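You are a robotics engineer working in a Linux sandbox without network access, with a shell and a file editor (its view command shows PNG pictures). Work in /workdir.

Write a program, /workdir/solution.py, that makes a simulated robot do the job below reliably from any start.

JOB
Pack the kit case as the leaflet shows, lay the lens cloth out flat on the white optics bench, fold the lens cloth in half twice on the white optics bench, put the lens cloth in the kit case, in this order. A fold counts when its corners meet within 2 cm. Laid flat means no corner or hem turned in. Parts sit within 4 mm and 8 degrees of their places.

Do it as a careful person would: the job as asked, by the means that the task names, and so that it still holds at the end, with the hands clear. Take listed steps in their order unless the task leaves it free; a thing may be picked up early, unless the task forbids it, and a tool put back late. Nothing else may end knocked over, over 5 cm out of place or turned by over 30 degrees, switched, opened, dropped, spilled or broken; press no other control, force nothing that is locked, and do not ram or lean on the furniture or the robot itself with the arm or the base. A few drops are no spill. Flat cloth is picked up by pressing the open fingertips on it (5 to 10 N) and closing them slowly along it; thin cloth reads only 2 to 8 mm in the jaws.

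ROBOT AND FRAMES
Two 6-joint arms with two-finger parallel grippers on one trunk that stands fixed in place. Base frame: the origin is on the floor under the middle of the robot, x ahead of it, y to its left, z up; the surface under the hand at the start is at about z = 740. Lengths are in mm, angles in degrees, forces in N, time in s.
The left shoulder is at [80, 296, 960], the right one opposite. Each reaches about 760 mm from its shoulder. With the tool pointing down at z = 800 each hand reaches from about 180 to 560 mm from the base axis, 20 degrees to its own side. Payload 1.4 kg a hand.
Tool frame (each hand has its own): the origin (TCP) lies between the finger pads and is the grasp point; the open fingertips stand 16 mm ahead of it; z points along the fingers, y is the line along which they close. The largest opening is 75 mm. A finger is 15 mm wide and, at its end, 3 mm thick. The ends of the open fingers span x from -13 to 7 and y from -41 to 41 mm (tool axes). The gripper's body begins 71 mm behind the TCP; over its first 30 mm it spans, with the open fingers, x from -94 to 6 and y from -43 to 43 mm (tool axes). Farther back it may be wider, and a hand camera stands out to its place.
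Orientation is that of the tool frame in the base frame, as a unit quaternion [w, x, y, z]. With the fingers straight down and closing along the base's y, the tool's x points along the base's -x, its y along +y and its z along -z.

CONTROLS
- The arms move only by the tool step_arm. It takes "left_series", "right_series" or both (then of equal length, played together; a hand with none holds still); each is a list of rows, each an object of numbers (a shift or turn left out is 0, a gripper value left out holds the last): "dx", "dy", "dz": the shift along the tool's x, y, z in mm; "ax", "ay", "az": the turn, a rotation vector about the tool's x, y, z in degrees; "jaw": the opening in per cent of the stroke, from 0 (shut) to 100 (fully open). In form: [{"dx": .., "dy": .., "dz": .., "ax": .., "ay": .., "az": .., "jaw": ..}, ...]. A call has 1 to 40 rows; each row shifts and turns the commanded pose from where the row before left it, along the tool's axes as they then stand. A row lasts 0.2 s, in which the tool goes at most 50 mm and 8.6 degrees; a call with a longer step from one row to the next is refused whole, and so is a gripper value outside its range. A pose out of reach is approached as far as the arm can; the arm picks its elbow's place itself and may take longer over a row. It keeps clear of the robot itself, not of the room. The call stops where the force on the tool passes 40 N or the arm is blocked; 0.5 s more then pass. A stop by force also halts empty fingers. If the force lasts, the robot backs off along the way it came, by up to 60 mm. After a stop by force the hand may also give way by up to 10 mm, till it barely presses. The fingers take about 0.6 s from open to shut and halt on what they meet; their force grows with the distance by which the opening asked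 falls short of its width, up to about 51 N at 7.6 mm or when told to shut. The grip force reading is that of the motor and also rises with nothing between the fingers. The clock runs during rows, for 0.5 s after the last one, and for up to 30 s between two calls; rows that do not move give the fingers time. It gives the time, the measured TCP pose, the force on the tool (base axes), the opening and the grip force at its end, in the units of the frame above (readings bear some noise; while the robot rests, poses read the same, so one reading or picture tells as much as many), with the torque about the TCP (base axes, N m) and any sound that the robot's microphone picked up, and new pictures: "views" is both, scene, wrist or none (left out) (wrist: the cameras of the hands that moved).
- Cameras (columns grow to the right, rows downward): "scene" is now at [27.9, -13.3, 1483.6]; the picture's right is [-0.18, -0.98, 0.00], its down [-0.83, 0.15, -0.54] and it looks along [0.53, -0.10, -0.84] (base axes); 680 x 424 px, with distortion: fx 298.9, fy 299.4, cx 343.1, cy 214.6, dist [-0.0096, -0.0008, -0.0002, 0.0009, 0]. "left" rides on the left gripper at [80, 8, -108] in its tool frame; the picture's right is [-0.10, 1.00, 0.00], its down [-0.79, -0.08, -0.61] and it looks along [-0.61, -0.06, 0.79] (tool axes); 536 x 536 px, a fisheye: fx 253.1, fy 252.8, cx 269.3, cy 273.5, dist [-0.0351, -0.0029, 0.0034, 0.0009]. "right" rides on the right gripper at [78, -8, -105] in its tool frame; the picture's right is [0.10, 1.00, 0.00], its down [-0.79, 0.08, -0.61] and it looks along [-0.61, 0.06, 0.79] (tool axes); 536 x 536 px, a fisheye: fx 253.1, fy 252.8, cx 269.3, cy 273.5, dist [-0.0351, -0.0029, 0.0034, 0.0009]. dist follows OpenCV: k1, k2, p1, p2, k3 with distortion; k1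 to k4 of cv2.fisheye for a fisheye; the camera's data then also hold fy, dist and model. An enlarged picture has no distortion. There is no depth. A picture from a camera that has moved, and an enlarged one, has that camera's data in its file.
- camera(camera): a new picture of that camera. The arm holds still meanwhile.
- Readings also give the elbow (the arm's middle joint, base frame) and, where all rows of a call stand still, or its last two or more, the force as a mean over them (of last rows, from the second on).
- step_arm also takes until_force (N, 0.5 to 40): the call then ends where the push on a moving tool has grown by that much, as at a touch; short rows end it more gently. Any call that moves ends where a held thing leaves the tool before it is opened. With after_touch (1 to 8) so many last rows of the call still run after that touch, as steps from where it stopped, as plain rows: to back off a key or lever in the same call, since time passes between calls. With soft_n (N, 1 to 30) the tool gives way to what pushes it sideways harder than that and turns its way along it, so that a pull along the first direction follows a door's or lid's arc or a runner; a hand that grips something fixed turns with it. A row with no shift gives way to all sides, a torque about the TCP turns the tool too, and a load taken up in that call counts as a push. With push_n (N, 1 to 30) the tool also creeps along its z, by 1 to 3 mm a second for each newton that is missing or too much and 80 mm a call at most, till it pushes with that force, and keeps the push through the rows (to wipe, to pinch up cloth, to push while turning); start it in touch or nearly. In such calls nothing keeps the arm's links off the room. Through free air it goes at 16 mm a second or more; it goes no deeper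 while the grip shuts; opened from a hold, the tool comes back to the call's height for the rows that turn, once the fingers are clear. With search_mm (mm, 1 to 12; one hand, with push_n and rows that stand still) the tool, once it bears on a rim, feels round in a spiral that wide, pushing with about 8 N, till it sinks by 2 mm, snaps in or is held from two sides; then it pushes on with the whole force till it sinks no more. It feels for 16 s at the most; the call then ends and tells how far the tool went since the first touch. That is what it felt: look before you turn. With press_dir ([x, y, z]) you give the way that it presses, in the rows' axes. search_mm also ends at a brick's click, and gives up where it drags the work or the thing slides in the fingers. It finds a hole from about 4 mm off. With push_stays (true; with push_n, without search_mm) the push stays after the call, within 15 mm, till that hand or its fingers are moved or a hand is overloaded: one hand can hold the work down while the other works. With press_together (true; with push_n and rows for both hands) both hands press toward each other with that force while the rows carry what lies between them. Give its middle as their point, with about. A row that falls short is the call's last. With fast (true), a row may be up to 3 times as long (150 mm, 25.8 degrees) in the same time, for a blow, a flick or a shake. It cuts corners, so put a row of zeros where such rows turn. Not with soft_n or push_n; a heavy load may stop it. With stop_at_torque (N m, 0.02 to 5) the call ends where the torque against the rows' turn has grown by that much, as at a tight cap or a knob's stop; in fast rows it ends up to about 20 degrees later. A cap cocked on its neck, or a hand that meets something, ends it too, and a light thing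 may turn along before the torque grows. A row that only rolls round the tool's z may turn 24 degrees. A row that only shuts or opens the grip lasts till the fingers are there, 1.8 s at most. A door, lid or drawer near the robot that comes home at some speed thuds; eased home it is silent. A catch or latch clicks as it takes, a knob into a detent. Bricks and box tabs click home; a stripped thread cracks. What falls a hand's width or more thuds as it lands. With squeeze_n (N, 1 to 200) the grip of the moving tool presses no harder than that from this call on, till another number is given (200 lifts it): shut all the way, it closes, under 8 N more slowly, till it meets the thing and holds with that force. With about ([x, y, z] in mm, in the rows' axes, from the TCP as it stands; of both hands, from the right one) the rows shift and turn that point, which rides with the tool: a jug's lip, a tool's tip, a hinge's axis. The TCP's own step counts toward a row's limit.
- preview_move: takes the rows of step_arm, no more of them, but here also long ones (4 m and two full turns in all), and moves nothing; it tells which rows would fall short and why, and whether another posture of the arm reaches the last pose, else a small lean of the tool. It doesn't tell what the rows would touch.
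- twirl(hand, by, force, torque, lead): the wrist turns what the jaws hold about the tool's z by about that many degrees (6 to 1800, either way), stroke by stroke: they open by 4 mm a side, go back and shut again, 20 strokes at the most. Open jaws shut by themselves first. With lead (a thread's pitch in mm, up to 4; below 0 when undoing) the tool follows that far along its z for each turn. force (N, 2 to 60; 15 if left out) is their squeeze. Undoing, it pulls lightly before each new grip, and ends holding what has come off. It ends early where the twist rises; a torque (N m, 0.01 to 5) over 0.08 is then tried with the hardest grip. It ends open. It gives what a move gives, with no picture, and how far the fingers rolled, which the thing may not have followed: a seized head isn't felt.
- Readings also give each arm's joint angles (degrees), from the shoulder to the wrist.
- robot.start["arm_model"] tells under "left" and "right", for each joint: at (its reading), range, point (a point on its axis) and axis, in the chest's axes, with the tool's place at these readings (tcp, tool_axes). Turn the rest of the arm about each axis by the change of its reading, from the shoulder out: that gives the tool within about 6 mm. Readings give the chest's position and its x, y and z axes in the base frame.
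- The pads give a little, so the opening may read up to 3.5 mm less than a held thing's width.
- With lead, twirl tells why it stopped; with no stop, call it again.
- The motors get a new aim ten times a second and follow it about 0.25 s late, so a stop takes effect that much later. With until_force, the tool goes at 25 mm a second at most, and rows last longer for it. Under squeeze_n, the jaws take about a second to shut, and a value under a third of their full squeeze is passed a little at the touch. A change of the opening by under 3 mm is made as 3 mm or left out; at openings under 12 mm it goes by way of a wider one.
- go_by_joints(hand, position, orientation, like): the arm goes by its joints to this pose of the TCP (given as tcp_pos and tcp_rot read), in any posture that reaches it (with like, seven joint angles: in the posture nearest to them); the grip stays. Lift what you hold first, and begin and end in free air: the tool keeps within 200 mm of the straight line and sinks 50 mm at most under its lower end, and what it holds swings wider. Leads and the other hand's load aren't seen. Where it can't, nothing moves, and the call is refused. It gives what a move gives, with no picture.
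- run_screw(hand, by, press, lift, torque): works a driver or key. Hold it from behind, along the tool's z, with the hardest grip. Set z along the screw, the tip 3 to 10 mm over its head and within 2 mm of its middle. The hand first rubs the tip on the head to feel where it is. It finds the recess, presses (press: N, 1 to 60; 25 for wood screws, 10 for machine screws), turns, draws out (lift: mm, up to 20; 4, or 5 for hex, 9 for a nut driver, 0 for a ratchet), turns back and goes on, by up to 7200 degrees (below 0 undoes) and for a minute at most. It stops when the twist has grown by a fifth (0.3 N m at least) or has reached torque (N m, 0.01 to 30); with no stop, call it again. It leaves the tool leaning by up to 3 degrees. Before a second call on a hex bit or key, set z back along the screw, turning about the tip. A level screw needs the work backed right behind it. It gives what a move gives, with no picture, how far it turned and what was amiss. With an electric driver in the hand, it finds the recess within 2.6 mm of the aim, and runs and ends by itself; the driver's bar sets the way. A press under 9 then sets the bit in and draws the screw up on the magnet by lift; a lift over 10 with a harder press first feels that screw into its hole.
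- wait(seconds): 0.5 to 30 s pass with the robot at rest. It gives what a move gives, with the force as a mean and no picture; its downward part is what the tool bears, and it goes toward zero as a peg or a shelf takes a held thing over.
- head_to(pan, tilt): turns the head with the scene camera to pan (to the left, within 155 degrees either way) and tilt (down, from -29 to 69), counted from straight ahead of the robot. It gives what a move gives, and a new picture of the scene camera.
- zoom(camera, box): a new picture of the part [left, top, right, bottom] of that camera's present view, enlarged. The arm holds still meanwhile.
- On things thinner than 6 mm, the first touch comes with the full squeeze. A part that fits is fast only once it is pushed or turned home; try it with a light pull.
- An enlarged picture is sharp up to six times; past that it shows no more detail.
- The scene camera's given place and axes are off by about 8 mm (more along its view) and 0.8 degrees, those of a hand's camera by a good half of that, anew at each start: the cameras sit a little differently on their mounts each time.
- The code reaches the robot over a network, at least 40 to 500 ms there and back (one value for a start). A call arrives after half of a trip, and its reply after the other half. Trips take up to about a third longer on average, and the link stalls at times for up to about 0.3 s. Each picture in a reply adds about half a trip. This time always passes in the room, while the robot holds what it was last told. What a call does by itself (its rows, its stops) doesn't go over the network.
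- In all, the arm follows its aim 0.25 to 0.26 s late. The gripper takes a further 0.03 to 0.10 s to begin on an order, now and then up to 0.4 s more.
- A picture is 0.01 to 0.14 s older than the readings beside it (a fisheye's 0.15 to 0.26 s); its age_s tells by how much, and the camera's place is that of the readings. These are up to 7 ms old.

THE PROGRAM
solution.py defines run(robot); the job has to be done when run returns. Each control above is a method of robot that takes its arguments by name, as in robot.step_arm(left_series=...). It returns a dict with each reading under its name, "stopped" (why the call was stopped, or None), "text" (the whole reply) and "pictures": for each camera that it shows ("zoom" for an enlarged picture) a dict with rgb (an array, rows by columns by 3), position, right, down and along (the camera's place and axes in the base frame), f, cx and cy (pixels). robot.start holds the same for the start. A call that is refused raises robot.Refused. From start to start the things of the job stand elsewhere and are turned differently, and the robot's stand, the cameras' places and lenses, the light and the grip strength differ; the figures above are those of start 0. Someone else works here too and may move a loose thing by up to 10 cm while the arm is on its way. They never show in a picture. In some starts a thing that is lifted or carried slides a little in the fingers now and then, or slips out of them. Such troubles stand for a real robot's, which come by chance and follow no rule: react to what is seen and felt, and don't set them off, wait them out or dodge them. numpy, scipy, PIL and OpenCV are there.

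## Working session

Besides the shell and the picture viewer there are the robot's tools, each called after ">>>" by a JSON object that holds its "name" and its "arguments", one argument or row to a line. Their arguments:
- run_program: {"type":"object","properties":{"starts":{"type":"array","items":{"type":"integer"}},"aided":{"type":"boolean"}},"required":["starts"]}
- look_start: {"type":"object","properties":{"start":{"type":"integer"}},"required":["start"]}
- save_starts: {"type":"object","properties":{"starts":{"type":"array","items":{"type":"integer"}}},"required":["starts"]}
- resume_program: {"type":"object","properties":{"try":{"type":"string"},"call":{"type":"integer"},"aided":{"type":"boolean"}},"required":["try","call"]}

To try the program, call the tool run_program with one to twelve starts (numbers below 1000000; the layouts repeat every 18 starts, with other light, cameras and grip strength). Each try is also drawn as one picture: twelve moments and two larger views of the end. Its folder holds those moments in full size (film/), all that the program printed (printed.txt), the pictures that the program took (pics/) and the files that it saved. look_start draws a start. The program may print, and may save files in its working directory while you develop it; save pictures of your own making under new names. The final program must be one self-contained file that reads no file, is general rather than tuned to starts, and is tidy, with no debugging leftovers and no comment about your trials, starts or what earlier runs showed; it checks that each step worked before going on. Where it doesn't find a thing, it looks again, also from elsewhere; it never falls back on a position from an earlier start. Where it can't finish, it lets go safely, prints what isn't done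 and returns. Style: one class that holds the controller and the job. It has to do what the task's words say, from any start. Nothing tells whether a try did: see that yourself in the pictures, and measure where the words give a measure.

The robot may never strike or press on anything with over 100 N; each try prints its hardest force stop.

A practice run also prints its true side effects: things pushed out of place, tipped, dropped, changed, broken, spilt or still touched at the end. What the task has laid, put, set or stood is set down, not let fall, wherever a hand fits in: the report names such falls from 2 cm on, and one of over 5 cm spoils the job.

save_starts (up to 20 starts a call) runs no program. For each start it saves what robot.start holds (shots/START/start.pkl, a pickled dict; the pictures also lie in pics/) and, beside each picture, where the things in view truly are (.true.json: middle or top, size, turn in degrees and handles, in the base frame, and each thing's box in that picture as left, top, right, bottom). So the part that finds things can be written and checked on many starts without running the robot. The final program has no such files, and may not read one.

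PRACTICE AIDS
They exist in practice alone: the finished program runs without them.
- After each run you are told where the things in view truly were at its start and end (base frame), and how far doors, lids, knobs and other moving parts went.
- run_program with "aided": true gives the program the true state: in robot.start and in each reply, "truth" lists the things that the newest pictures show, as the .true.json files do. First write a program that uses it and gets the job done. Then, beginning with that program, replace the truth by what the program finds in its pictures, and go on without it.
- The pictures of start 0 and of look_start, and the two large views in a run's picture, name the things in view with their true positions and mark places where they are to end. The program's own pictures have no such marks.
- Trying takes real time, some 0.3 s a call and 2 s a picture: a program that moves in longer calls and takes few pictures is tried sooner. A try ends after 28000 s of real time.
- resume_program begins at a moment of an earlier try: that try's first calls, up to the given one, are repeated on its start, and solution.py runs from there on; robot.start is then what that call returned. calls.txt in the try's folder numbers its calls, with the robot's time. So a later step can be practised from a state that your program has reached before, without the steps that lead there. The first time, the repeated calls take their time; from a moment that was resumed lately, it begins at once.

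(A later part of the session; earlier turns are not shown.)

```bash
cd /workdir; ls runs/002_start0 runs/002_start0/pics; head -c 5500 runs/002_start0/printed.txt | tail -c 4700 | cut -c1-700; cat runs/002_start0/calls.txt | cut -c1-200
cat > dev/mont.py <<'E'
import sys
from PIL import Image, ImageDraw
import os
def mont(files,out,cols=3,w=None,label=True):
    ims=[Image.open(f).convert('RGB') for f in files]
    if w: ims=[i.resize((w,int(i.height*w/i.width)),Image.LANCZOS) for i in ims]
    W=max(i.width for i in ims);H=max(i.height for i in ims)
    rows=(len(ims)+cols-1)//cols
    M=Image.new('RGB',(W*min(cols,len(ims)),H*rows))
    for k,i in enumerate(ims):
        if label: ImageDraw.Draw(i).text((2,2),os.path.basename(files[k])[:-4],fill=(0,255,0))
        M.paste(i,((k%cols)*W,(k//cols)*H))
    M.save(out)
if __name__=='__main__':
    mont(sys.argv[3:],'/workdir/dev/m.png',int(sys.argv[1]),int(sys.argv[2]) or None)
E
python3 dev/mont.py 2 0 $(ls runs/002_start0/pics/*zoom*.png | tail -4); cp dev/m.png dev/m1.png;  python3 dev/mont.py 3 560 $(ls runs/002_start0/pics/*zoom*.png | head -6)
```

```text
runs/002_start0:
calls.txt
film
film.png
pics
printed.txt
solution.py

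runs/002_start0/pics:
000_left.json
000_left.png
000_right.json
000_right.png
000_scene.json
000_scene.png
001_left.json
001_left.png
001_right.json
001_right.png
001_scene.json
001_scene.png
002_scene.json
002_scene.png
003_zoom.json
003_zoom.png
004_zoom.json
004_zoom.png
005_zoom.json
005_zoom.png
006_zoom.json
006_zoom.png
007_zoom.json
007_zoom.png
008_zoom.json
008_zoom.png
009_zoom.json
009_zoom.png
010_zoom.json
010_zoom.png
011_zoom.json
011_zoom.png
012_zoom.json
012_zoom.png

left_tcp_rot: [0.0, -0.259, 0.966, 0.003]
left_contact_force: [-1.1, -1.1, -1.8]
left_wrist_torque: [0.0, -0.03, 0.0]
left_opening: 75.1
left_grip_force: 0.0
left_joint angles: [-46.6, 12.7, 0.0, 90.2, 76.9, 90.3, -16.6]
left_elbow: [114.0, 356.8, 1216.8]
right_tcp_pos: [250.4, -523.5, 981.4]
right_tcp_rot: [0.002, 0.257, 0.966, -0.003]
right_contact_force: [0.0, 0.7, -0.9]
right_wrist_torque: [-0.01, -0.03, 0.0]
right_opening: 75.1
right_grip_force: 0.0
right_joint angles: [-46.9, 13.5, 0.0, 89.1, 77.0, 90.2, -17.1]
right_elbow: [116.0, -360.0, 1217.0]
left joints allow a turn about the tool's z of: [100.0, -140.0]
right joints allow a turn about the tool's z of: [140.0, -100.0]
chest position: [-0.1, 0.1, 959.9]
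chest axes: [[1.0, 0.0, 0.0], [0.0, 1.0, 0.0], [0.0, 0.0, 1.0]]
head pan, tilt: [-10.2, 57.5]
{'stopped': None, 't': 2.1, 'left_tcp_pos': [248.6, 519.5, 980.7], 'left_tcp_rot': [0.0, -0.259, 0.966, 0.003], 'left_contact_force': [-1.1, -1.1, -1.8], 'left_wrist_torque': [0.0, -0.03, 0.0], 'left_opening': 75.1, 'left_grip_force': 0.0, 'left_joint angles': [-46.6, 12.7, 0.0, 90.2, 76.9, 90.3, -16.6], 'left_elbow': [114.0, 356.8, 1216.8], 'right_tcp_pos': [250.4, -523.5, 981.4], 'right_tcp_rot': [0.002, 0.257, 0.966, -0.003], 'right_contact_force': [0.0, 0.7, -0.9], 'right_wrist_torque': [-0.01, -0.03, 0.0], 'right_opening': 75.1, 'right_grip_force': 0.0, 'right_joint angles': [-46.9, 13.5, 0.0, 89.1, 77.0, 90.2, -17.1], 'right_elbow': [116.0, -360.0, 1217.0], "left joints allow a turn ab
2.0313899517059326 t: 3.7
left_tcp_pos: [248.6, 520.0, 980.7]
left_tcp_rot: [0.001, -0.26, 0.966, 0.004]
left_contact_force: [-0.3, -1.1, 0.2]
left_wrist_torque: [0.03, -0.01, 0.0]
left_opening: 75.1
left_grip_force: 0.0
left_joint angles: [-46.7, 12.7, 0.0, 90.2, 76.8, 90.3, -16.6]
left_elbow: [114.1, 357.0, 1217.8]
right_tcp_pos: [250.4, -523.5, 981.4]
right_tcp_rot: [0.002, 0.257, 0.966, -0.003]
right_contact_force: [-0.3, -0.1, 0.3]
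right_wrist_torque: [-0.01, -0.02, -0.02]
right_opening: 75.1
right_grip_force: 0.0
right_joint angles: [-46.9, 13.5, 0.0, 89.1, 77.0, 90.2, -17.1]
right_elbow: [116.0, -360.0, 1217.0]
chest position: [-0.1, 0.1, 959.9]
chest axes: [[1.0, 0.0, 0.0], [0.0, 1.0, 0.0], [0.0, 0.0, 1.0]]
head pan, tilt: [4.9, 54.9]
0.9279172420501709 3.02 times; it has an f, cx and cy of its own dict_keys(['stopped', 'text', '3.02 times; it has an f, cx and cy of its own', 'truth', 'pictures']) {'position': array([  32. ,    6.6, 1487.1]), 'right': array([ 0.0847, -0.9964,  0.    ]), 'down': array([-0.8155, -0.0693, -0.5746]), 'along': array([ 0.5725,  0.0487, -0.8184]), 'f': 901.4, 'cx': 428.8, 'cy': 428.1, 'age_s': 0.029, 'rgb': (423, 680, 3)}
0.7902076244354248 3.78 times; it has an f, cx and cy of its own dict_keys(['stopped', 'text', '3.78 times; it has an f, cx and cy of its own', 'truth', 'pictures']) {'position': array([  32. ,    6.6, 1487.1]), 'right': array([ 0.0847, -0.9964,  0.    ]), 'down': array([-0.8155, -0.0693, -0.5746]), 'along': array([ 0.5725,  0.0487, -0.8184]), 'f': 1128.5, 'cx': 3.6, 'cy': 85.1, 'age_s': 0.03, 'rgb': (423, 680, 3)}
0.7952888011932373 12.12 times; it has an f, cx and cy of its own dict_keys(['stopped', 'text', '12.12 times; it has an f, cx and cy of its own', 'truth', 'pictures']) {'position': array([  32. ,    6.6, 1487.1]), 'right': array([ 0.0847, -0.9964,  0.    ]), 'down': array([
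1 2.1 s step_arm
2 3.7 s head_to
3 4.0 s zoom
4 4.3 s zoom
5 4.7 s zoom
6 5.0 s zoom
7 5.3 s zoom
8 5.6 s zoom
9 5.9 s zoom
10 6.2 s zoom
11 6.5 s zoom
12 6.9 s zoom
```

View /workdir/dev/m1.png

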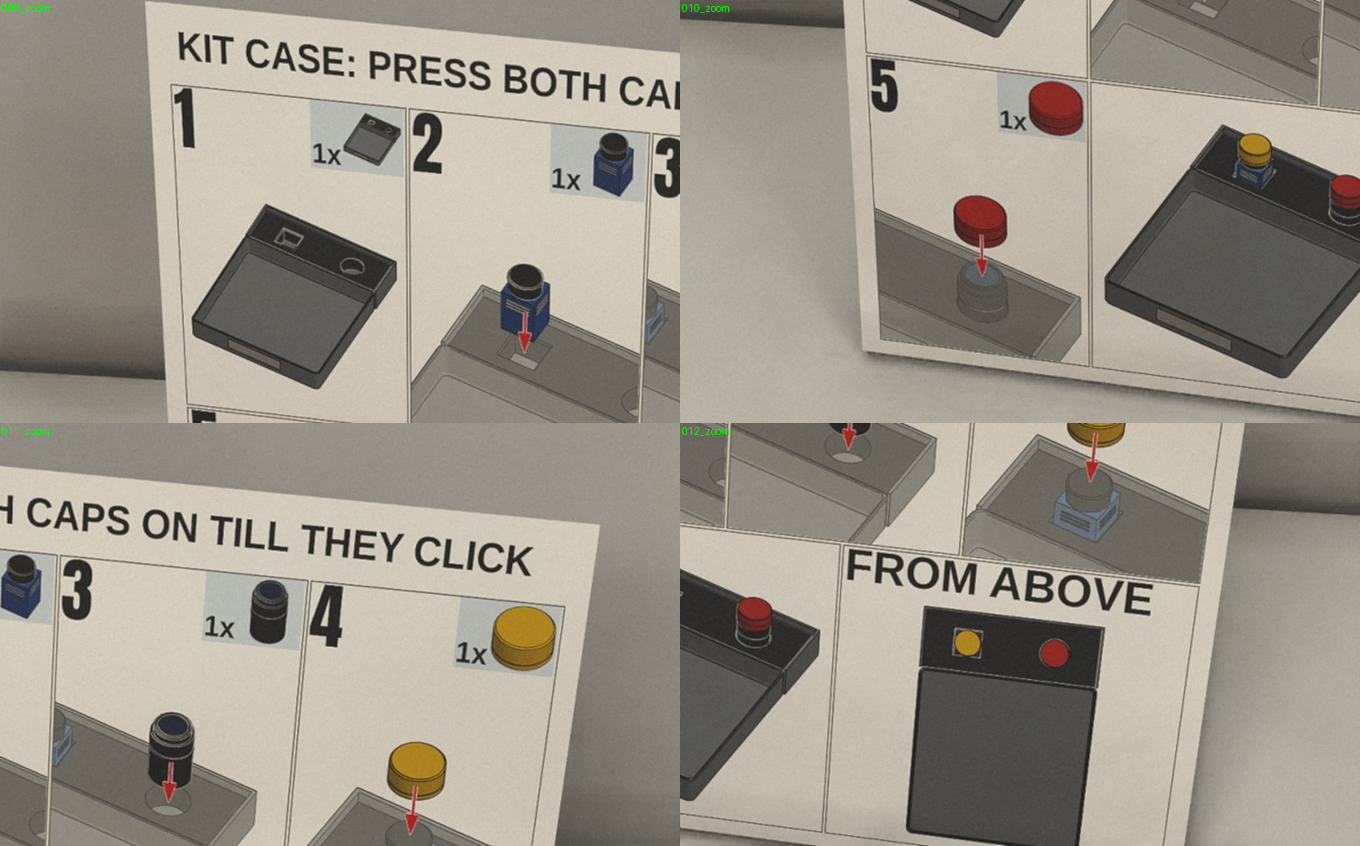

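View /workdir/dev/m.png

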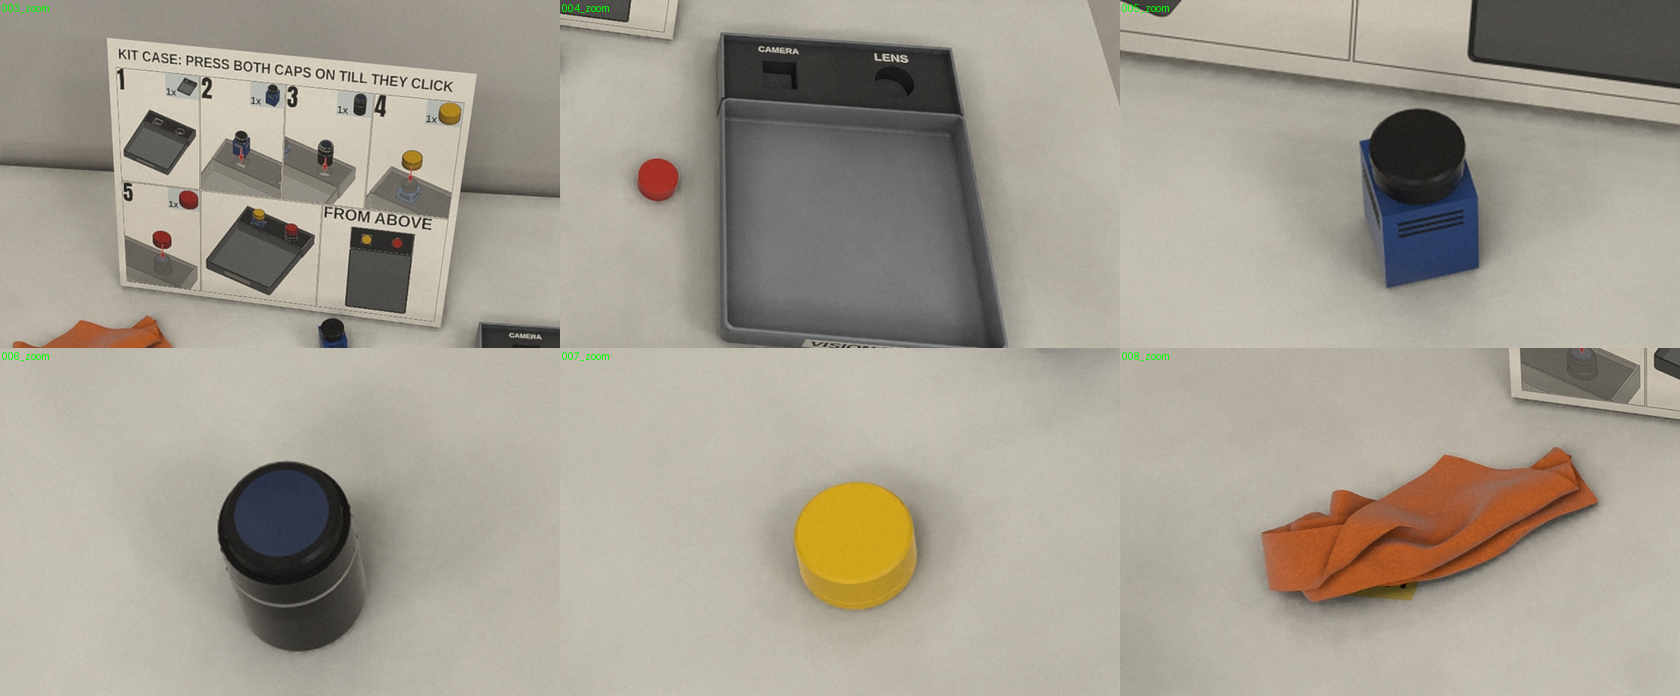

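```bash
cd /workdir
mkdir -p src exp; cat > src/base.py <<'E'
import numpy as np, pickle, time, cv2
from scipy.spatial.transform import Rotation as Rot
SIDE={'left':1,'right':-1}
def R_of(q): return Rot.from_quat([q[1],q[2],q[3],q[0]])
def tool(yaw=0,tilt=0,lean=None):
    """fingers down, turned by yaw; tilted outward by tilt toward azimuth lean (default yaw)"""
    lean=yaw if lean is None else lean
    a=np.radians(lean)
    return Rot.from_rotvec(np.radians(tilt)*np.array([np.sin(a),-np.cos(a),0]))*Rot.from_euler('z',yaw,degrees=True)*Rot.from_quat([0,1,0,0])
def ik(h,p,R):
    M=R.as_matrix(); x,y,z=M.T
    w=np.asarray(p,float)-44.5*x-166.2*z-[60,300*SIDE[h],960]
    a=np.arctan2(w[1],w[0]); e=np.array([np.cos(a),np.sin(a),0]); n=np.array([-e[1],e[0],0])
    u=z-(z@n)*n; u/=np.linalg.norm(u)
    k=w-74*u; r,hh=k@e-20,k[2]; d=np.hypot(r,hh)
    if d>516: return None
    bend=np.arccos(np.clip((d*d-264**2-252.3**2)/(2*264*252.3),-1,1))
    j2=np.degrees(np.arctan2(r,hh)-np.arctan2(252.3*np.sin(bend),264+252.3*np.cos(bend)))
    j3=np.degrees(bend)+13.75
    j4=np.degrees(np.arctan2(u@e,u[2]))%360-j2-j3
    j5=np.degrees(np.arcsin(z@n))
    x0=np.cross(n,u); j6=np.degrees(np.arctan2(np.cross(x0,x)@z,x0@x))
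    return np.array([np.degrees(a),j2,j3,j4,j5,j6])
def proj(pic,P):
    d=np.asarray(P,float)-pic['position']
    z=d@pic['along']; x=d@pic['right']; y=d@pic['down']
    if pic.get('model')=='fisheye':
        r=np.hypot(x,y); t=np.arctan2(r,z); k=pic['dist']
        s=t*(1+k[0]*t**2+k[1]*t**4+k[2]*t**6+k[3]*t**8)/r
    else: s=1/z
    return np.stack([pic['cx']+pic['f']*x*s, pic['cy']+pic.get('fy',pic['f'])*y*s],-1)
class B:
    def __init__(s,robot):
        s.robot=robot; s.r=robot.start; s.log=[]; s.T={}
        s.cmd={h:s.pose(h) for h in SIDE}
        s.note(robot.start,'start')
    def pose(s,h): return np.array(s.r[h+'_tcp_pos']),R_of(s.r[h+'_tcp_rot'])
    def note(s,r,name):
        for t in r.get('truth') or []:
            if 'centre' in t: s.T[t['name']]=t
        if 'left_tcp_pos' in r: s.r=r
        s.log.append((name,r)); return r
    def call(s,name,**k):
        t0=time.time(); r=s.note(getattr(s.robot,name)(**k),name); s.dt=time.time()-t0
        return r
    def save(s): pickle.dump(s.log,open('log.pkl','wb'))
    def say(s,h,tag=''):
        r=s.r; p,R=s.pose(h)
        print(len(s.log)-1,tag,'t',r['t'],'real %.1f'%s.dt,h[0],p,'err',np.round(p-s.cmd[h][0],1),np.round(np.degrees((R*s.cmd[h][1].inv()).as_rotvec()),1),'F',r[h+'_contact_force'],'op',r[h+'_opening'],r[h+'_grip_force'],r['stopped'] or '', r.get('sound',''))
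    def path(s,way,step=40,turn=8,jaw=None,tail=0,**k):
        """way: list of {hand:(p,R)}"""
        if isinstance(way,dict): way=[way]
        hs=list(way[0]); ser={h:[] for h in hs}
        for w in way:
            n=1
            for h in hs:
                p0,R0=s.cmd[h]; p1,R1=w[h]
                n=max(n,int(np.ceil(np.linalg.norm(np.array(p1)-p0)/step)),int(np.ceil(np.degrees((R0.inv()*R1).magnitude())/turn)))
            for h in hs:
                p0,R0=s.cmd[h]; p1,R1=w[h]; p1=np.array(p1,float); rv=(R0.inv()*R1).as_rotvec()
                for i in range(n):
                    d=(R0*Rot.from_rotvec(rv*i/n)).inv().apply((p1-p0)/n); a=np.degrees(rv/n)
                    row=dict(dx=d[0],dy=d[1],dz=d[2],ax=a[0],ay=a[1],az=a[2])
                    if jaw is not None: row['jaw']=jaw
                    ser[h].append(row)
                s.cmd[h]=(p1,R1)
        for h in hs: ser[h]+=[{}]*tail
        N=len(ser[hs[0]])
        for i in range(0,N,40):
            kk=dict(k)
            if i+40<N: kk.pop('views',None)
            r=s.call('step_arm',**{h+'_series':ser[h][i:i+40] for h in hs},**kk)
            for h in hs: s.say(h)
            if r['stopped']:
                for h in hs: s.cmd[h]=s.pose(h)
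                break
        return r
    def go(s,h,p,R=None,**k): return s.path({h:(p,s.cmd[h][1] if R is None else R)},**k)
    def jaws(s,h,vals,**k):
        r=s.call('step_arm',**{h+'_series':[{'jaw':float(v)} for v in vals]},**k); s.say(h,'jaw'); return r
    def park(s,hs=SIDE,**k): return s.path({h:([250,520*SIDE[h],980],tool(30*SIDE[h])) for h in hs},**k)
    def head(s,pan,tilt): s.scene=s.call('head_to',pan=pan,tilt=tilt)['pictures']['scene']
    def zoomat(s,P,half):
        u,v=proj(s.scene,P); w=half*s.scene['f']/((np.array(P)-s.scene['position'])@s.scene['along'])
        return s.call('zoom',camera='scene',box=[int(max(0,u-w*1.6)),int(max(0,v-w)),int(min(680,u+w*1.6)),int(min(424,v+w))])['pictures']['zoom']
    def cl(s,tag=''):
        t=s.T['lens cloth']; print('   cloth',tag,np.array(t['own_corners']).astype(int).tolist(),t['lies_open'],t['top_z'],{k:v for k,v in t.items() if k not in('name','centre','corners','top_z','own_corners','lies_open','box')})
E
cat > dev/mk.sh <<'E'
#!/bin/bash
cat "$@" > /workdir/solution.py; python3 -m py_compile /workdir/solution.py
E
chmod +x dev/mk.sh
cat > exp/e1.py <<'E'
def run(robot):
    b=B(robot)
    try:
        for h in SIDE: print(ik(h,*b.pose(h)),b.r[h+'_joint angles'])
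        b.park()
        b.head(20,55)
        h='left'
        b.go(h,[380,300,800],tool(0,0),views='wrist')
        for i in range(2): b.go(h,[380,300,800])
        for i in range(4): b.go(h,[380+i+1,300+i+1,800])
        r=b.go(h,[384,304,730],step=5,until_force=5); print(r['text'][:300])
        b.zoomat(b.pose(h)[0],70)
        b.go(h,b.pose(h)[0])
        b.go(h,[384,304,800])
        b.go(h,[560,308,820],tool(0,20),jaw=60,views='wrist')
        r=b.go(h,[560,308,730],step=5,until_force=6)
        b.zoomat(b.pose(h)[0],70)
        r=b.jaws(h,np.linspace(60,0,8).tolist()+[0,0],push_n=7,views='wrist'); print(r['text'])
        b.cmd[h]=b.pose(h)
        b.go(h,[520,308,900],tool(0,30),step=25,views='both'); b.cl()
        b.go(h,[480,200,1200],tool(-20,80),step=25,views='both'); b.cl()
        b.zoomat([480,200,1000],250); b.cl()
        b.call('wait',seconds=2); print(b.dt)
        b.zoomat([480,200,1000],250); b.cl()
        b.go(h,[450,550,1170],tool(30,70),step=30); 
        b.path([{h:([450,500,1000],tool(20,40))},{h:([420,330,830],tool(0,20))},{h:([400,230,775],tool(0,10))}],step=20,views='scene'); b.cl()
        b.jaws(h,[60,60])
        b.go(h,[400,230,900])
        b.park([h]); 
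        b.zoomat([450,400,740],220); b.cl()
    finally: b.save()
E
dev/mk.sh src/base.py exp/e1.py
```

```text
(no output)
```

>>> {"name": "run_program", "arguments": {
  "starts": [0],
  "aided": true
}}

```text
start 0: the program ran to its end; ended at 57 s after 28 calls; force stops 0; side effects: none; picture: runs/003_start0/film.png
truly, at the start (base frame, mm): vision camera middle [560.0, 79.0, 765.0], turned -160.0 degrees; camera lens middle [351.0, 141.0, 765.0], turned 131.0 degrees; dust cap middle [464.0, 131.0, 748.0], turned 33.0 degrees; lens cap middle [443.0, -41.0, 748.0], turned -111.0 degrees; lens cloth middle [498.0, 399.0, 759.0], its own corners [[455.0, 454.0, 741.0], [518.0, 403.0, 741.0], [588.0, 308.0, 741.0], [580.0, 405.0, 742.0]], 20% lying open; white optics bench top [555.0, 120.0, 740.0], turned -90.0 degrees; kit case top [410.0, -205.0, 744.0], turned -90.0 degrees; kit case middle [448.0, -205.0, 757.0], turned -90.0 degrees; leaflet middle [717.0, 151.0, 873.0], turned -95.0 degrees
truly, at the end (base frame, mm): vision camera middle [560.0, 79.0, 765.0], turned -160.0 degrees; camera lens middle [351.0, 141.0, 765.0], turned 131.0 degrees; dust cap middle [464.0, 131.0, 748.0], turned 33.0 degrees; lens cap middle [443.0, -41.0, 748.0], turned -111.0 degrees; lens cloth middle [369.0, 355.0, 754.0], its own corners [[345.0, 488.0, 757.0], [445.0, 476.0, 744.0], [451.0, 254.0, 741.0], [394.0, 310.0, 753.0]], 32% lying open; white optics bench top [555.0, 120.0, 740.0], turned -90.0 degrees; kit case top [410.0, -205.0, 744.0], turned -90.0 degrees
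ch as was asked; the commanded pose now lies on the row's line, as far along as the tool got 
17 jaw t 32.1 real 22.3 l [598.6 311.7 759. ] err [31.8  2.3 -3.1] [ 0.3 -4.2  0.2] F [0.0, -0.1, 7.8] op 2.7 50.9  
t: 32.1
left_tcp_pos: [598.6, 311.7, 759.0]
left_tcp_rot: [0.22, -0.001, 0.976, 0.006]
left_contact_force: [0.0, -0.1, 7.8]
left_mean force: [-3.23, -0.06, 6.12]
left_wrist_torque: [0.01, 0.04, 0.01]
left_opening: 2.7
left_grip_force: 50.9
left_joint angles: [-1.1, 58.5, 0.0, 69.3, 26.8, 90.2, -1.0]
left_elbow: [304.9, 305.1, 1098.1]
right_tcp_pos: [250.5, -521.4, 979.2]
right_tcp_rot: [0.002, 0.254, 0.967, -0.002]
right_contact_force: [0.1, -0.1, -0.3]
right_mean force: [-0.05, 0.12, -0.08]
right_wrist_torque: [0.0, -0.01, -0.01]
right_opening: 75.1
right_grip_force: 0.1
right_joint angles: [-46.7, 13.2, 0.0, 90.0, 76.5, 90.1, -17.3]
right_elbow: [115.0, -358.0, 1217.0]
left joints allow a turn about the tool's z of: [120.0, -120.0]
chest position: [-0.3, -0.0, 959.9]
chest axes: [[1.0, 0.0, 0.0002], [0.0, 1.0, 0.0001], [-0.0002, -0.0001, 1.0]]
head pan, tilt: [19.9, 55.0]
18  t 34.4 real 9.0 l [511.7 307.1 870.7] err [ -8.3  -0.9 -29.3] [-0.1  4.3  0.1] F [1.6, -0.7, 0.2] op 2.7 51.2  
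   cloth  [[449, 440, 741], [519, 426, 741], [553, 255, 779], [493, 302, 774]] 0.18 877.0 {}
19  t 37.9 real 12.4 l [ 494.5  206.2 1168.8] err [ 14.5   6.2 -31.2] [-0.2  5.6  0.5] F [0.4, 0.7, -0.6] op 2.7 50.9  
   cloth  [[491, 248, 866], [498, 152, 859], [542, 247, 1079], [520, 168, 1075]] 0.12 1163.0 {}
   cloth  [[494, 258, 867], [490, 165, 856], [545, 248, 1081], [517, 170, 1073]] 0.12 1163.0 {}
4.952752590179443
   cloth  [[493, 254, 867], [491, 160, 857], [543, 248, 1081], [517, 170, 1073]] 0.13 1163.0 {}
23  t 44.7 real 10.3 l [ 462.9  546.8 1143.1] err [ 12.9  -3.2 -26.9] [-0.5  4.4 -0.8] F [-1.6, -0.5, -2.9] op 2.7 51.3  
24  t 51.1 real 24.4 l [383.4 228.8 759.6] err [-16.6  -1.2 -15.4] [-0.1  3.7  0.2] F [-1.9, 1.3, 0.6] op 2.7 51.4  
   cloth  [[346, 488, 759], [445, 476, 744], [451, 252, 741], [393, 306, 753]] 0.32 785.0 {}
25 jaw t 52.5 real 5.2 l [383.4 228.4 759.7] err [-16.6  -1.6 -15.3] [-0.3  3.7 -0. ] F [0.0, 0.9, -0.6] op 45.2 0.0  
26  t 54.0 real 2.4 l [390. 228. 877.] err [-10.  -2. -23.] [-0.2  4.5 -0.2] F [1.0, -0.9, -0.3] op 45.2 0.1  
27  t 56.5 real 1.6 l [247.7 522.6 971.5] err [-2.3  2.6 -8.5] [-0.2  4.1  0. ] F [1.0, 1.4, 0.5] op 45.2 0.0  
   cloth  [[345, 488, 757], [445, 476, 744], [451, 254, 741], [394, 310, 753]] 0.32 785.0 {}
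```

```bash
cd /workdir; d=$(ls -d runs/* | tail -1); cat $d/printed.txt; ls $d $d/pics | grep -v json | tr '\n' ' '
```

```text
[-12.32326951   8.42397396 100.13274398  71.53091279  -0.13632043
 -12.20857374] [12.4, 8.3, 0.0, 100.2, 71.6, 89.9, 12.3]
[-20.22163476   6.07534296 103.18049917  70.72300956  -0.72442093
 -19.99258564] [-20.3, 6.0, 0.0, 103.2, 70.7, 90.7, -20.1]
1  t 2.3 real 1.4 l [249.6 519.2 982.7] err [-0.4 -0.8  2.7] [0.3 0.1 0. ] F [-1.0, -1.1, -1.7] op 75.1 0.0  
1  t 2.3 real 1.4 r [ 250.1 -521.4  979.1] err [ 0.1 -1.4 -0.9] [-0.3 -0.2  0.5] F [0.0, 0.8, -1.1] op 75.1 0.0  
3  t 6.3 real 2.5 l [379.9 299.7 801.4] err [-0.1 -0.3  1.4] [-0.1  0.1  0. ] F [-0.4, -0.6, 0.5] op 75.1 0.1  
4  t 7.3 real 0.5 l [380.2 299.9 801.7] err [ 0.2 -0.1  1.7] [-0.1  0.  -0.1] F [0.0, -0.2, 0.2] op 75.1 0.1  
5  t 8.2 real 0.5 l [380.2 299.9 801.7] err [ 0.2 -0.1  1.7] [-0.1  0.  -0.1] F [-0.6, -0.2, -0.3] op 75.1 0.1  
6  t 9.2 real 0.6 l [381.2 301.  801. ] err [0.2 0.  1. ] [-0.1  0.1  0.1] F [1.4, 0.4, -0.8] op 75.1 0.0  
7  t 10.1 real 1.0 l [381.6 299.9 800.6] err [-0.4 -2.1  0.6] [-0.1  0.1  0. ] F [-2.1, 0.5, 0.8] op 75.1 0.1  
8  t 11.0 real 0.6 l [383.2 300.9 800.5] err [ 0.2 -2.1  0.5] [-0.1  0.   0.1] F [-0.9, -0.5, 0.5] op 75.1 0.0  
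9  t 11.9 real 0.6 l [383.9 303.1 800.4] err [-0.1 -0.9  0.4] [-0.1 -0.1  0.2] F [-0.5, 0.5, -0.3] op 75.1 0.1  
10  t 15.0 real 1.9 l [384.  302.7 756.6] err [ 0.  -1.3 26.6] [-0.1  0.1  0.1] F [0.4, 0.4, 2.3] op 75.1 0.0 stopped in row 12 (left hand): the force on the tool changed by as much as was asked; the commanded pose now lies on the row's line, as far along as the tool got 
t: 15.0
left_tcp_pos: [384.0, 302.7, 756.6]
left_tcp_rot: [-0.001, -0.001, 1.0, -0.001]
left_contact_force: [0.4, 0.4, 2.3]
left_wrist_torque: [0.1, -0.01, 0.0]
left_opening: 75.1
left_grip_force: 0.0
left_joint angles: [-0.5, 38.1, 0.0, 108.3, 33.7, 89.9, -0.4]
left_elbow: [243.1, 302.0, 1168.0]
ri
12  t 16.2 real 0.5 l [383.7 303.7 756.8] err [-0.3  1.   0.2] [0.  0.  0.1] F [0.7, -0.3, 1.2] op 75.1 0.0  
13  t 17.3 real 0.5 l [383.1 304.3 796.2] err [-0.9  0.3 -3.8] [-0.   0.1 -0. ] F [-0.6, -0.4, -1.3] op 75.1 0.0  
14  t 19.0 real 1.7 l [557.4 307.2 821.4] err [-2.6 -0.8  1.4] [ 0.2 -0.   0. ] F [-3.2, -0.3, -0.4] op 44.9 0.1  
15  t 23.1 real 4.5 l [566.8 309.4 762.1] err [ 6.8  1.4 32.1] [ 0.3 -1.2  0.1] F [-0.4, 0.0, 0.2] op 44.9 0.2 stopped in row 16 (left hand): the force on the tool changed by as much as was asked; the commanded pose now lies on the row's line, as far along as the tool got 
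17 jaw t 32.1 real 22.3 l [598.6 311.7 759. ] err [31.8  2.3 -3.1] [ 0.3 -4.2  0.2] F [0.0, -0.1, 7.8] op 2.7 50.9  
t: 32.1
left_tcp_pos: [598.6, 311.7, 759.0]
left_tcp_rot: [0.22, -0.001, 0.976, 0.006]
left_contact_force: [0.0, -0.1, 7.8]
left_mean force: [-3.23, -0.06, 6.12]
left_wrist_torque: [0.01, 0.04, 0.01]
left_opening: 2.7
left_grip_force: 50.9
left_joint angles: [-1.1, 58.5, 0.0, 69.3, 26.8, 90.2, -1.0]
left_elbow: [304.9, 305.1, 1098.1]
right_tcp_pos: [250.5, -521.4, 979.2]
right_tcp_rot: [0.002, 0.254, 0.967, -0.002]
right_contact_force: [0.1, -0.1, -0.3]
right_mean force: [-0.05, 0.12, -0.08]
right_wrist_torque: [0.0, -0.01, -0.01]
right_opening: 75.1
right_grip_force: 0.1
right_joint angles: [-46.7, 13.2, 0.0, 90.0, 76.5, 90.1, -17.3]
right_elbow: [115.0, -358.0, 1217.0]
left joints allow a turn about the tool's z of: [120.0, -120.0]
chest position: [-0.3, -0.0, 959.9]
chest axes: [[1.0, 0.0, 0.0002], [0.0, 1.0, 0.0001], [-0.0002, -0.0001, 1.0]]
head pan, tilt: [19.9, 55.0]
18  t 34.4 real 9.0 l [511.7 307.1 870.7] err [ -8.3  -0.9 -29.3] [-0.1  4.3  0.1] F [1.6, -0.7, 0.2] op 2.7 51.2  
   cloth  [[449, 440, 741], [519, 426, 741], [553, 255, 779], [493, 302, 774]] 0.18 877.0 {}
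19  t 37.9 real 12.4 l [ 494.5  206.2 1168.8] err [ 14.5   6.2 -31.2] [-0.2  5.6  0.5] F [0.4, 0.7, -0.6] op 2.7 50.9  
   cloth  [[491, 248, 866], [498, 152, 859], [542, 247, 1079], [520, 168, 1075]] 0.12 1163.0 {}
   cloth  [[494, 258, 867], [490, 165, 856], [545, 248, 1081], [517, 170, 1073]] 0.12 1163.0 {}
4.952752590179443
   cloth  [[493, 254, 867], [491, 160, 857], [543, 248, 1081], [517, 170, 1073]] 0.13 1163.0 {}
23  t 44.7 real 10.3 l [ 462.9  546.8 1143.1] err [ 12.9  -3.2 -26.9] [-0.5  4.4 -0.8] F [-1.6, -0.5, -2.9] op 2.7 51.3  
24  t 51.1 real 24.4 l [383.4 228.8 759.6] err [-16.6  -1.2 -15.4] [-0.1  3.7  0.2] F [-1.9, 1.3, 0.6] op 2.7 51.4  
   cloth  [[346, 488, 759], [445, 476, 744], [451, 252, 741], [393, 306, 753]] 0.32 785.0 {}
25 jaw t 52.5 real 5.2 l [383.4 228.4 759.7] err [-16.6  -1.6 -15.3] [-0.3  3.7 -0. ] F [0.0, 0.9, -0.6] op 45.2 0.0  
26  t 54.0 real 2.4 l [390. 228. 877.] err [-10.  -2. -23.] [-0.2  4.5 -0.2] F [1.0, -0.9, -0.3] op 45.2 0.1  
27  t 56.5 real 1.6 l [247.7 522.6 971.5] err [-2.3  2.6 -8.5] [-0.2  4.1  0. ] F [1.0, 1.4, 0.5] op 45.2 0.0  
   cloth  [[345, 488, 757], [445, 476, 744], [451, 254, 741], [394, 310, 753]] 0.32 785.0 {}
runs/003_start0: calls.txt film film.png log.pkl pics printed.txt solution.py  runs/003_start0/pics: 000_left.png 000_right.png 000_scene.png 002_scene.png 003_left.png 013_zoom.png 016_left.png 019_zoom.png 020_left.png 022_left.png 022_scene.png 023_left.png 023_scene.png 024_zoom.png 026_zoom.png 029_scene.png 034_zoom.png 
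```

```bash
cd /workdir; d=runs/003_start0/pics; python3 dev/mont.py 3 560 $d/{013_zoom,019_zoom,022_scene,026_zoom,029_scene,034_zoom}.png; cp dev/m.png dev/m1.png;  python3 dev/mont.py 3 0 $d/{003_left,016_left,020_left}.png
```

```text
(no output)
```

View /workdir/dev/m1.png

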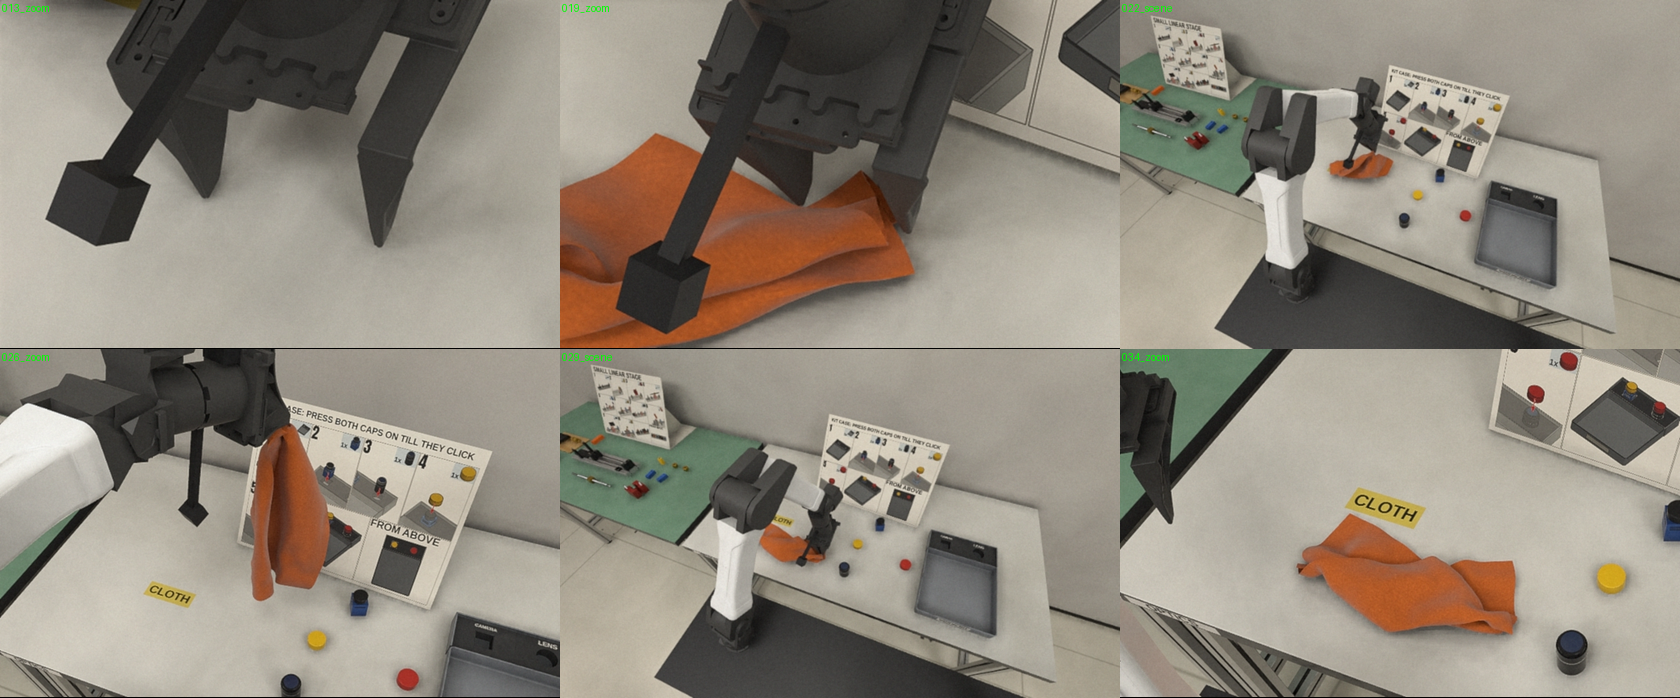

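View /workdir/dev/m.png

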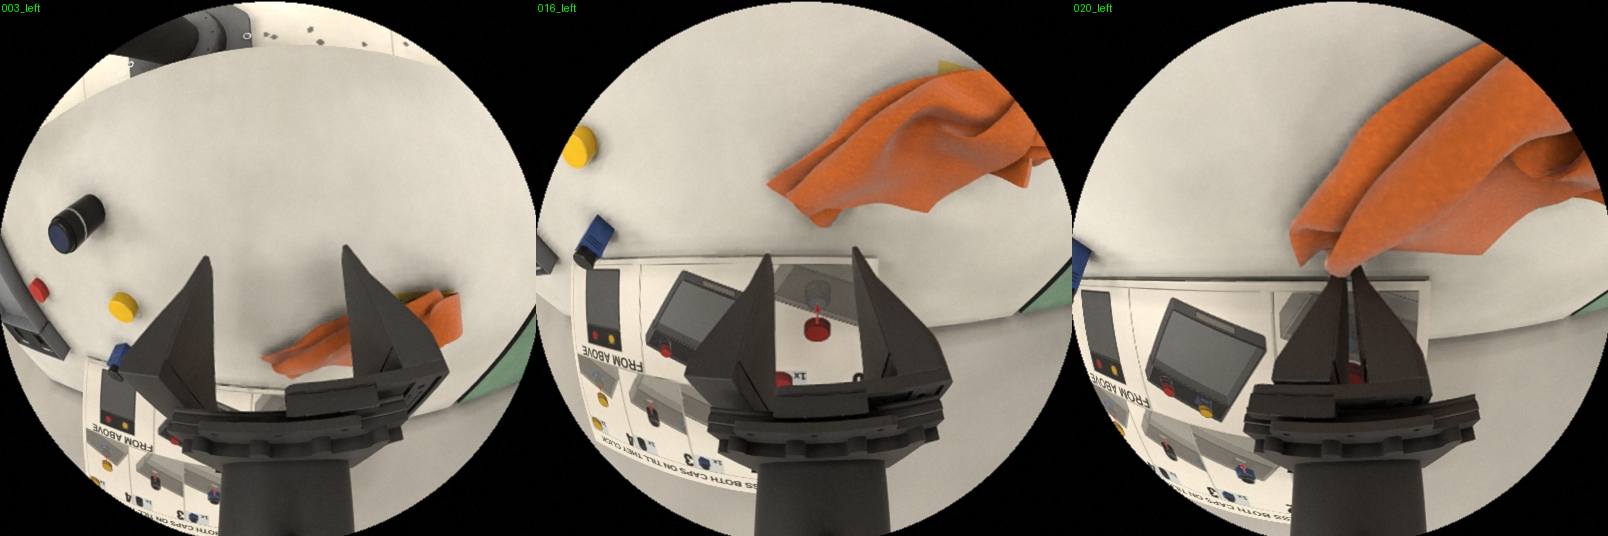

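```bash
cd /workdir
python3 - <<'E'
s=open('/workdir/src/base.py').read()
s=s.replace("SIDE={","_LOG=open('out.txt','w')\ndef print(*a):\n    _LOG.write(' '.join(str(x) for x in a)+'\\n'); _LOG.flush()\nSIDE={",1)
open('/workdir/src/base.py','w').write(s)
E
cat > exp/e2.py <<'E'
def run(robot):
    b=B(robot)
    print('wall',time.time())
    try:
        b.park()
        b.head(-10,56)
        c=np.array(b.T['kit case']['centre'])
        b.zoomat(c,160); b.zoomat(c+[110,0,15],75)
        for n in ['vision camera','camera lens','dust cap','lens cap']: b.zoomat(b.T[n]['centre'],70)
        rng=np.random.default_rng(1)
        for h in ['right','left']:
            poses=[]
            while len(poses)<16:
                p=np.array([rng.uniform(300,540),rng.uniform(-480,50) if h=='right' else rng.uniform(-130,c[1]+520),rng.uniform(840,940)])
                az=np.degrees(np.arctan2(p[1]-300*SIDE[h],p[0]-60))
                R=tool(az+rng.uniform(-60,60),rng.uniform(0,30),az+rng.uniform(-40,40))
                q=ik(h,p,R)
                if q is not None and q[2]>45 and abs(q[3])<80: poses.append((p,R))
            for k,(p,R) in enumerate(poses+[poses[3],poses[8],poses[3]]):
                b.go(h,p,R,tail=1,views='wrist',jaw=[100,100,60,25][k%4])
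                b.zoomat(p+[0,0,30],100)
            b.park([h])
        print('wall',time.time())
    finally: b.save()
E
dev/mk.sh src/base.py exp/e2.py
```

```text
(no output)
```

>>> {"name": "run_program", "arguments": {
  "starts": [0,3,9,12],
  "aided": true
}}

```text
start 0: the program ran to its end; ended at 127 s after 86 calls; force stops 0; side effects: none; picture: runs/004_start0/film.png
truly, at the start (base frame, mm): vision camera middle [560.0, 79.0, 765.0], turned -160.0 degrees; camera lens middle [351.0, 141.0, 765.0], turned 131.0 degrees; dust cap middle [464.0, 131.0, 748.0], turned 33.0 degrees; lens cap middle [443.0, -41.0, 748.0], turned -111.0 degrees; lens cloth middle [498.0, 399.0, 759.0], its own corners [[455.0, 454.0, 741.0], [518.0, 403.0, 741.0], [588.0, 308.0, 741.0], [580.0, 405.0, 742.0]], 20% lying open; white optics bench top [555.0, 120.0, 740.0], turned -90.0 degrees; kit case top [410.0, -205.0, 744.0], turned -90.0 degrees; kit case middle [448.0, -205.0, 757.0], turned -90.0 degrees; leaflet middle [717.0, 151.0, 873.0], turned -95.0 degrees
truly, at the end (base frame, mm): vision camera middle [560.0, 79.0, 765.0], turned -160.0 degrees; camera lens middle [351.0, 141.0, 765.0], turned 131.0 degrees; dust cap middle [464.0, 131.0, 748.0], turned 33.0 degrees; lens cap middle [443.0, -41.0, 748.0], turned -111.0 degrees; lens cloth middle [498.0, 399.0, 759.0], its own corners [[455.0, 454.0, 741.0], [518.0, 403.0, 741.0], [588.0, 308.0, 741.0], [580.0, 405.0, 742.0]], 20% lying open; white optics bench top [555.0, 120.0, 740.0], turned -90.0 degrees; kit case top [410.0, -205.0, 744.0], turned -90.0 degrees

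start 3: the program ran to its end; ended at 154 s after 86 calls; force stops 0; side effects: none; picture: runs/004_start3/film.png
truly, at the start (base frame, mm): vision camera middle [490.0, -162.0, 765.0], turned -165.0 degrees; camera lens middle [558.0, -208.0, 765.0], turned -121.0 degrees; dust cap middle [407.0, -228.0, 748.0], turned -48.0 degrees; lens cap middle [318.0, -38.0, 748.0], turned -152.0 degrees; lens cloth middle [425.0, 165.0, 761.0], its own corners [[428.0, 253.0, 741.0], [430.0, 167.0, 741.0], [432.0, 23.0, 741.0], [465.0, 186.0, 772.0]], 20% lying open; white optics bench top [555.0, -80.0, 740.0], turned -90.0 degrees; kit case top [410.0, -405.0, 744.0], turned -90.0 degrees; kit case middle [448.0, -405.0, 757.0], turned -90.0 degrees; leaflet middle [721.0, -88.0, 873.0], turned -94.0 degrees
truly, at the end (base frame, mm): vision camera middle [490.0, -162.0, 765.0], turned -165.0 degrees; camera lens middle [558.0, -208.0, 765.0], turned -121.0 degrees; dust cap middle [407.0, -228.0, 748.0], turned -48.0 degrees; lens cap middle [318.0, -38.0, 748.0], turned -152.0 degrees; lens cloth middle [425.0, 165.0, 761.0], its own corners [[428.0, 253.0, 741.0], [430.0, 167.0, 741.0], [432.0, 23.0, 741.0], [465.0, 186.0, 772.0]], 20% lying open; white optics bench top [555.0, -80.0, 740.0], turned -90.0 degrees; kit case top [410.0, -405.0, 744.0], turned -90.0 degrees; kit case middle [448.0, -405.0, 757.0], turned -90.0 degrees; small carriage middle [395.0, 860.0, 767.0], turned -98.0 degrees

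start 9: the program ran to its end; ended at 129 s after 86 calls; force stops 0; side effects: none; picture: runs/004_start9/film.png
truly, at the start (base frame, mm): vision camera middle [506.0, -152.0, 765.0], turned -113.0 degrees; camera lens middle [562.0, -63.0, 765.0], turned -42.0 degrees; dust cap middle [381.0, -68.0, 748.0], turned 40.0 degrees; lens cap middle [483.0, 11.0, 748.0], turned 77.0 degrees; lens cloth middle [430.0, 273.0, 758.0], its own corners [[401.0, 336.0, 741.0], [459.0, 271.0, 741.0], [494.0, 141.0, 741.0], [393.0, 274.0, 777.0]], 22% lying open; white optics bench top [555.0, 20.0, 740.0], turned -90.0 degrees; kit case top [410.0, -305.0, 744.0], turned -90.0 degrees; kit case middle [448.0, -305.0, 757.0], turned -90.0 degrees; leaflet middle [725.0, 111.0, 873.0], turned -89.0 degrees
truly, at the end (base frame, mm): vision camera middle [506.0, -152.0, 765.0], turned -113.0 degrees; camera lens middle [562.0, -63.0, 765.0], turned -42.0 degrees; dust cap middle [381.0, -68.0, 748.0], turned 40.0 degrees; lens cap middle [483.0, 11.0, 748.0], turned 77.0 degrees; lens cloth middle [430.0, 273.0, 758.0], its own corners [[401.0, 336.0, 741.0], [459.0, 271.0, 741.0], [494.0, 141.0, 741.0], [393.0, 274.0, 777.0]], 22% lying open; white optics bench top [555.0, 20.0, 740.0], turned -90.0 degrees; kit case top [410.0, -305.0, 744.0], turned -90.0 degrees; kit case middle [448.0, -305.0, 757.0], turned -90.0 degrees

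start 12: the program ran to its end; ended at 119 s after 86 calls; force stops 0; side effects: none; picture: runs/004_start12/film.png
truly, at the start (base frame, mm): vision camera middle [489.0, -26.0, 765.0], turned -128.0 degrees; camera lens middle [555.0, -95.0, 765.0], turned 78.0 degrees; dust cap middle [390.0, -163.0, 748.0], turned 20.0 degrees; lens cap middle [545.0, -181.0, 748.0], turned -34.0 degrees; lens cloth middle [534.0, 214.0, 762.0], its own corners [[513.0, 278.0, 741.0], [562.0, 211.0, 741.0], [588.0, 81.0, 741.0], [501.0, 222.0, 774.0]], 21% lying open; white optics bench top [605.0, -30.0, 740.0], turned -90.0 degrees; kit case top [460.0, -355.0, 744.0], turned -90.0 degrees; kit case middle [498.0, -355.0, 757.0], turned -90.0 degrees
truly, at the end (base frame, mm): vision camera middle [489.0, -26.0, 765.0], turned -128.0 degrees; camera lens middle [555.0, -95.0, 765.0], turned 78.0 degrees; dust cap middle [390.0, -163.0, 748.0], turned 20.0 degrees; lens cap middle [545.0, -181.0, 748.0], turned -34.0 degrees; lens cloth middle [534.0, 214.0, 762.0], its own corners [[513.0, 278.0, 741.0], [562.0, 211.0, 741.0], [588.0, 81.0, 741.0], [501.0, 222.0, 774.0]], 21% lying open; white optics bench top [605.0, -30.0, 740.0], turned -90.0 degrees; kit case top [460.0, -355.0, 744.0], turned -90.0 degrees; kit case middle [498.0, -355.0, 757.0], turned -90.0 degrees
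```

```bash
cd /workdir; ls runs; grep wall runs/*/out.txt; df -h . | tail -1
```

```text
002_start0
003_start0
004_start0
004_start12
004_start3
004_start9
runs/004_start0/out.txt:wall 1798085086.9229853
runs/004_start0/out.txt:wall 1798085248.5878828
runs/004_start12/out.txt:wall 1798085089.6567173
runs/004_start12/out.txt:wall 1798085240.5067976
runs/004_start3/out.txt:wall 1798085089.5261853
runs/004_start3/out.txt:wall 1798085262.50183
runs/004_start9/out.txt:wall 1798085091.3215914
runs/004_start9/out.txt:wall 1798085252.238407
/dev/vda        252G  1.9G   80G   3% /
```

```bash
cd /workdir; d=runs/004_start3/pics; ls $d | grep png | head -20 | tr '\n' ' '; python3 dev/mont.py 3 0 $(ls $d/*right.png | sed -n '2,4p') $(ls $d/*left.png | sed -n '2,4p'); cp dev/m.png dev/m1.png; python3 - <<'E'
import cv2,numpy as np,glob
ims=[]
for s in (3,12):
    f=sorted(glob.glob(f'/workdir/runs/004_start{s}/pics/*zoom.png'))
    ims.append(np.hstack([cv2.resize((255*np.clip(cv2.imread(x)/200.,0,1)**0.6).astype(np.uint8),(680,424)) for x in f[:2]]))
cv2.imwrite('/workdir/dev/m.png',np.vstack(ims))
E
```

```text
000_left.png 000_right.png 000_scene.png 002_scene.png 003_zoom.png 004_zoom.png 005_zoom.png 006_zoom.png 007_zoom.png 008_zoom.png 009_right.png 011_zoom.png 012_right.png 014_zoom.png 015_right.png 016_zoom.png 017_right.png 019_zoom.png 020_right.png 021_zoom.png 
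```

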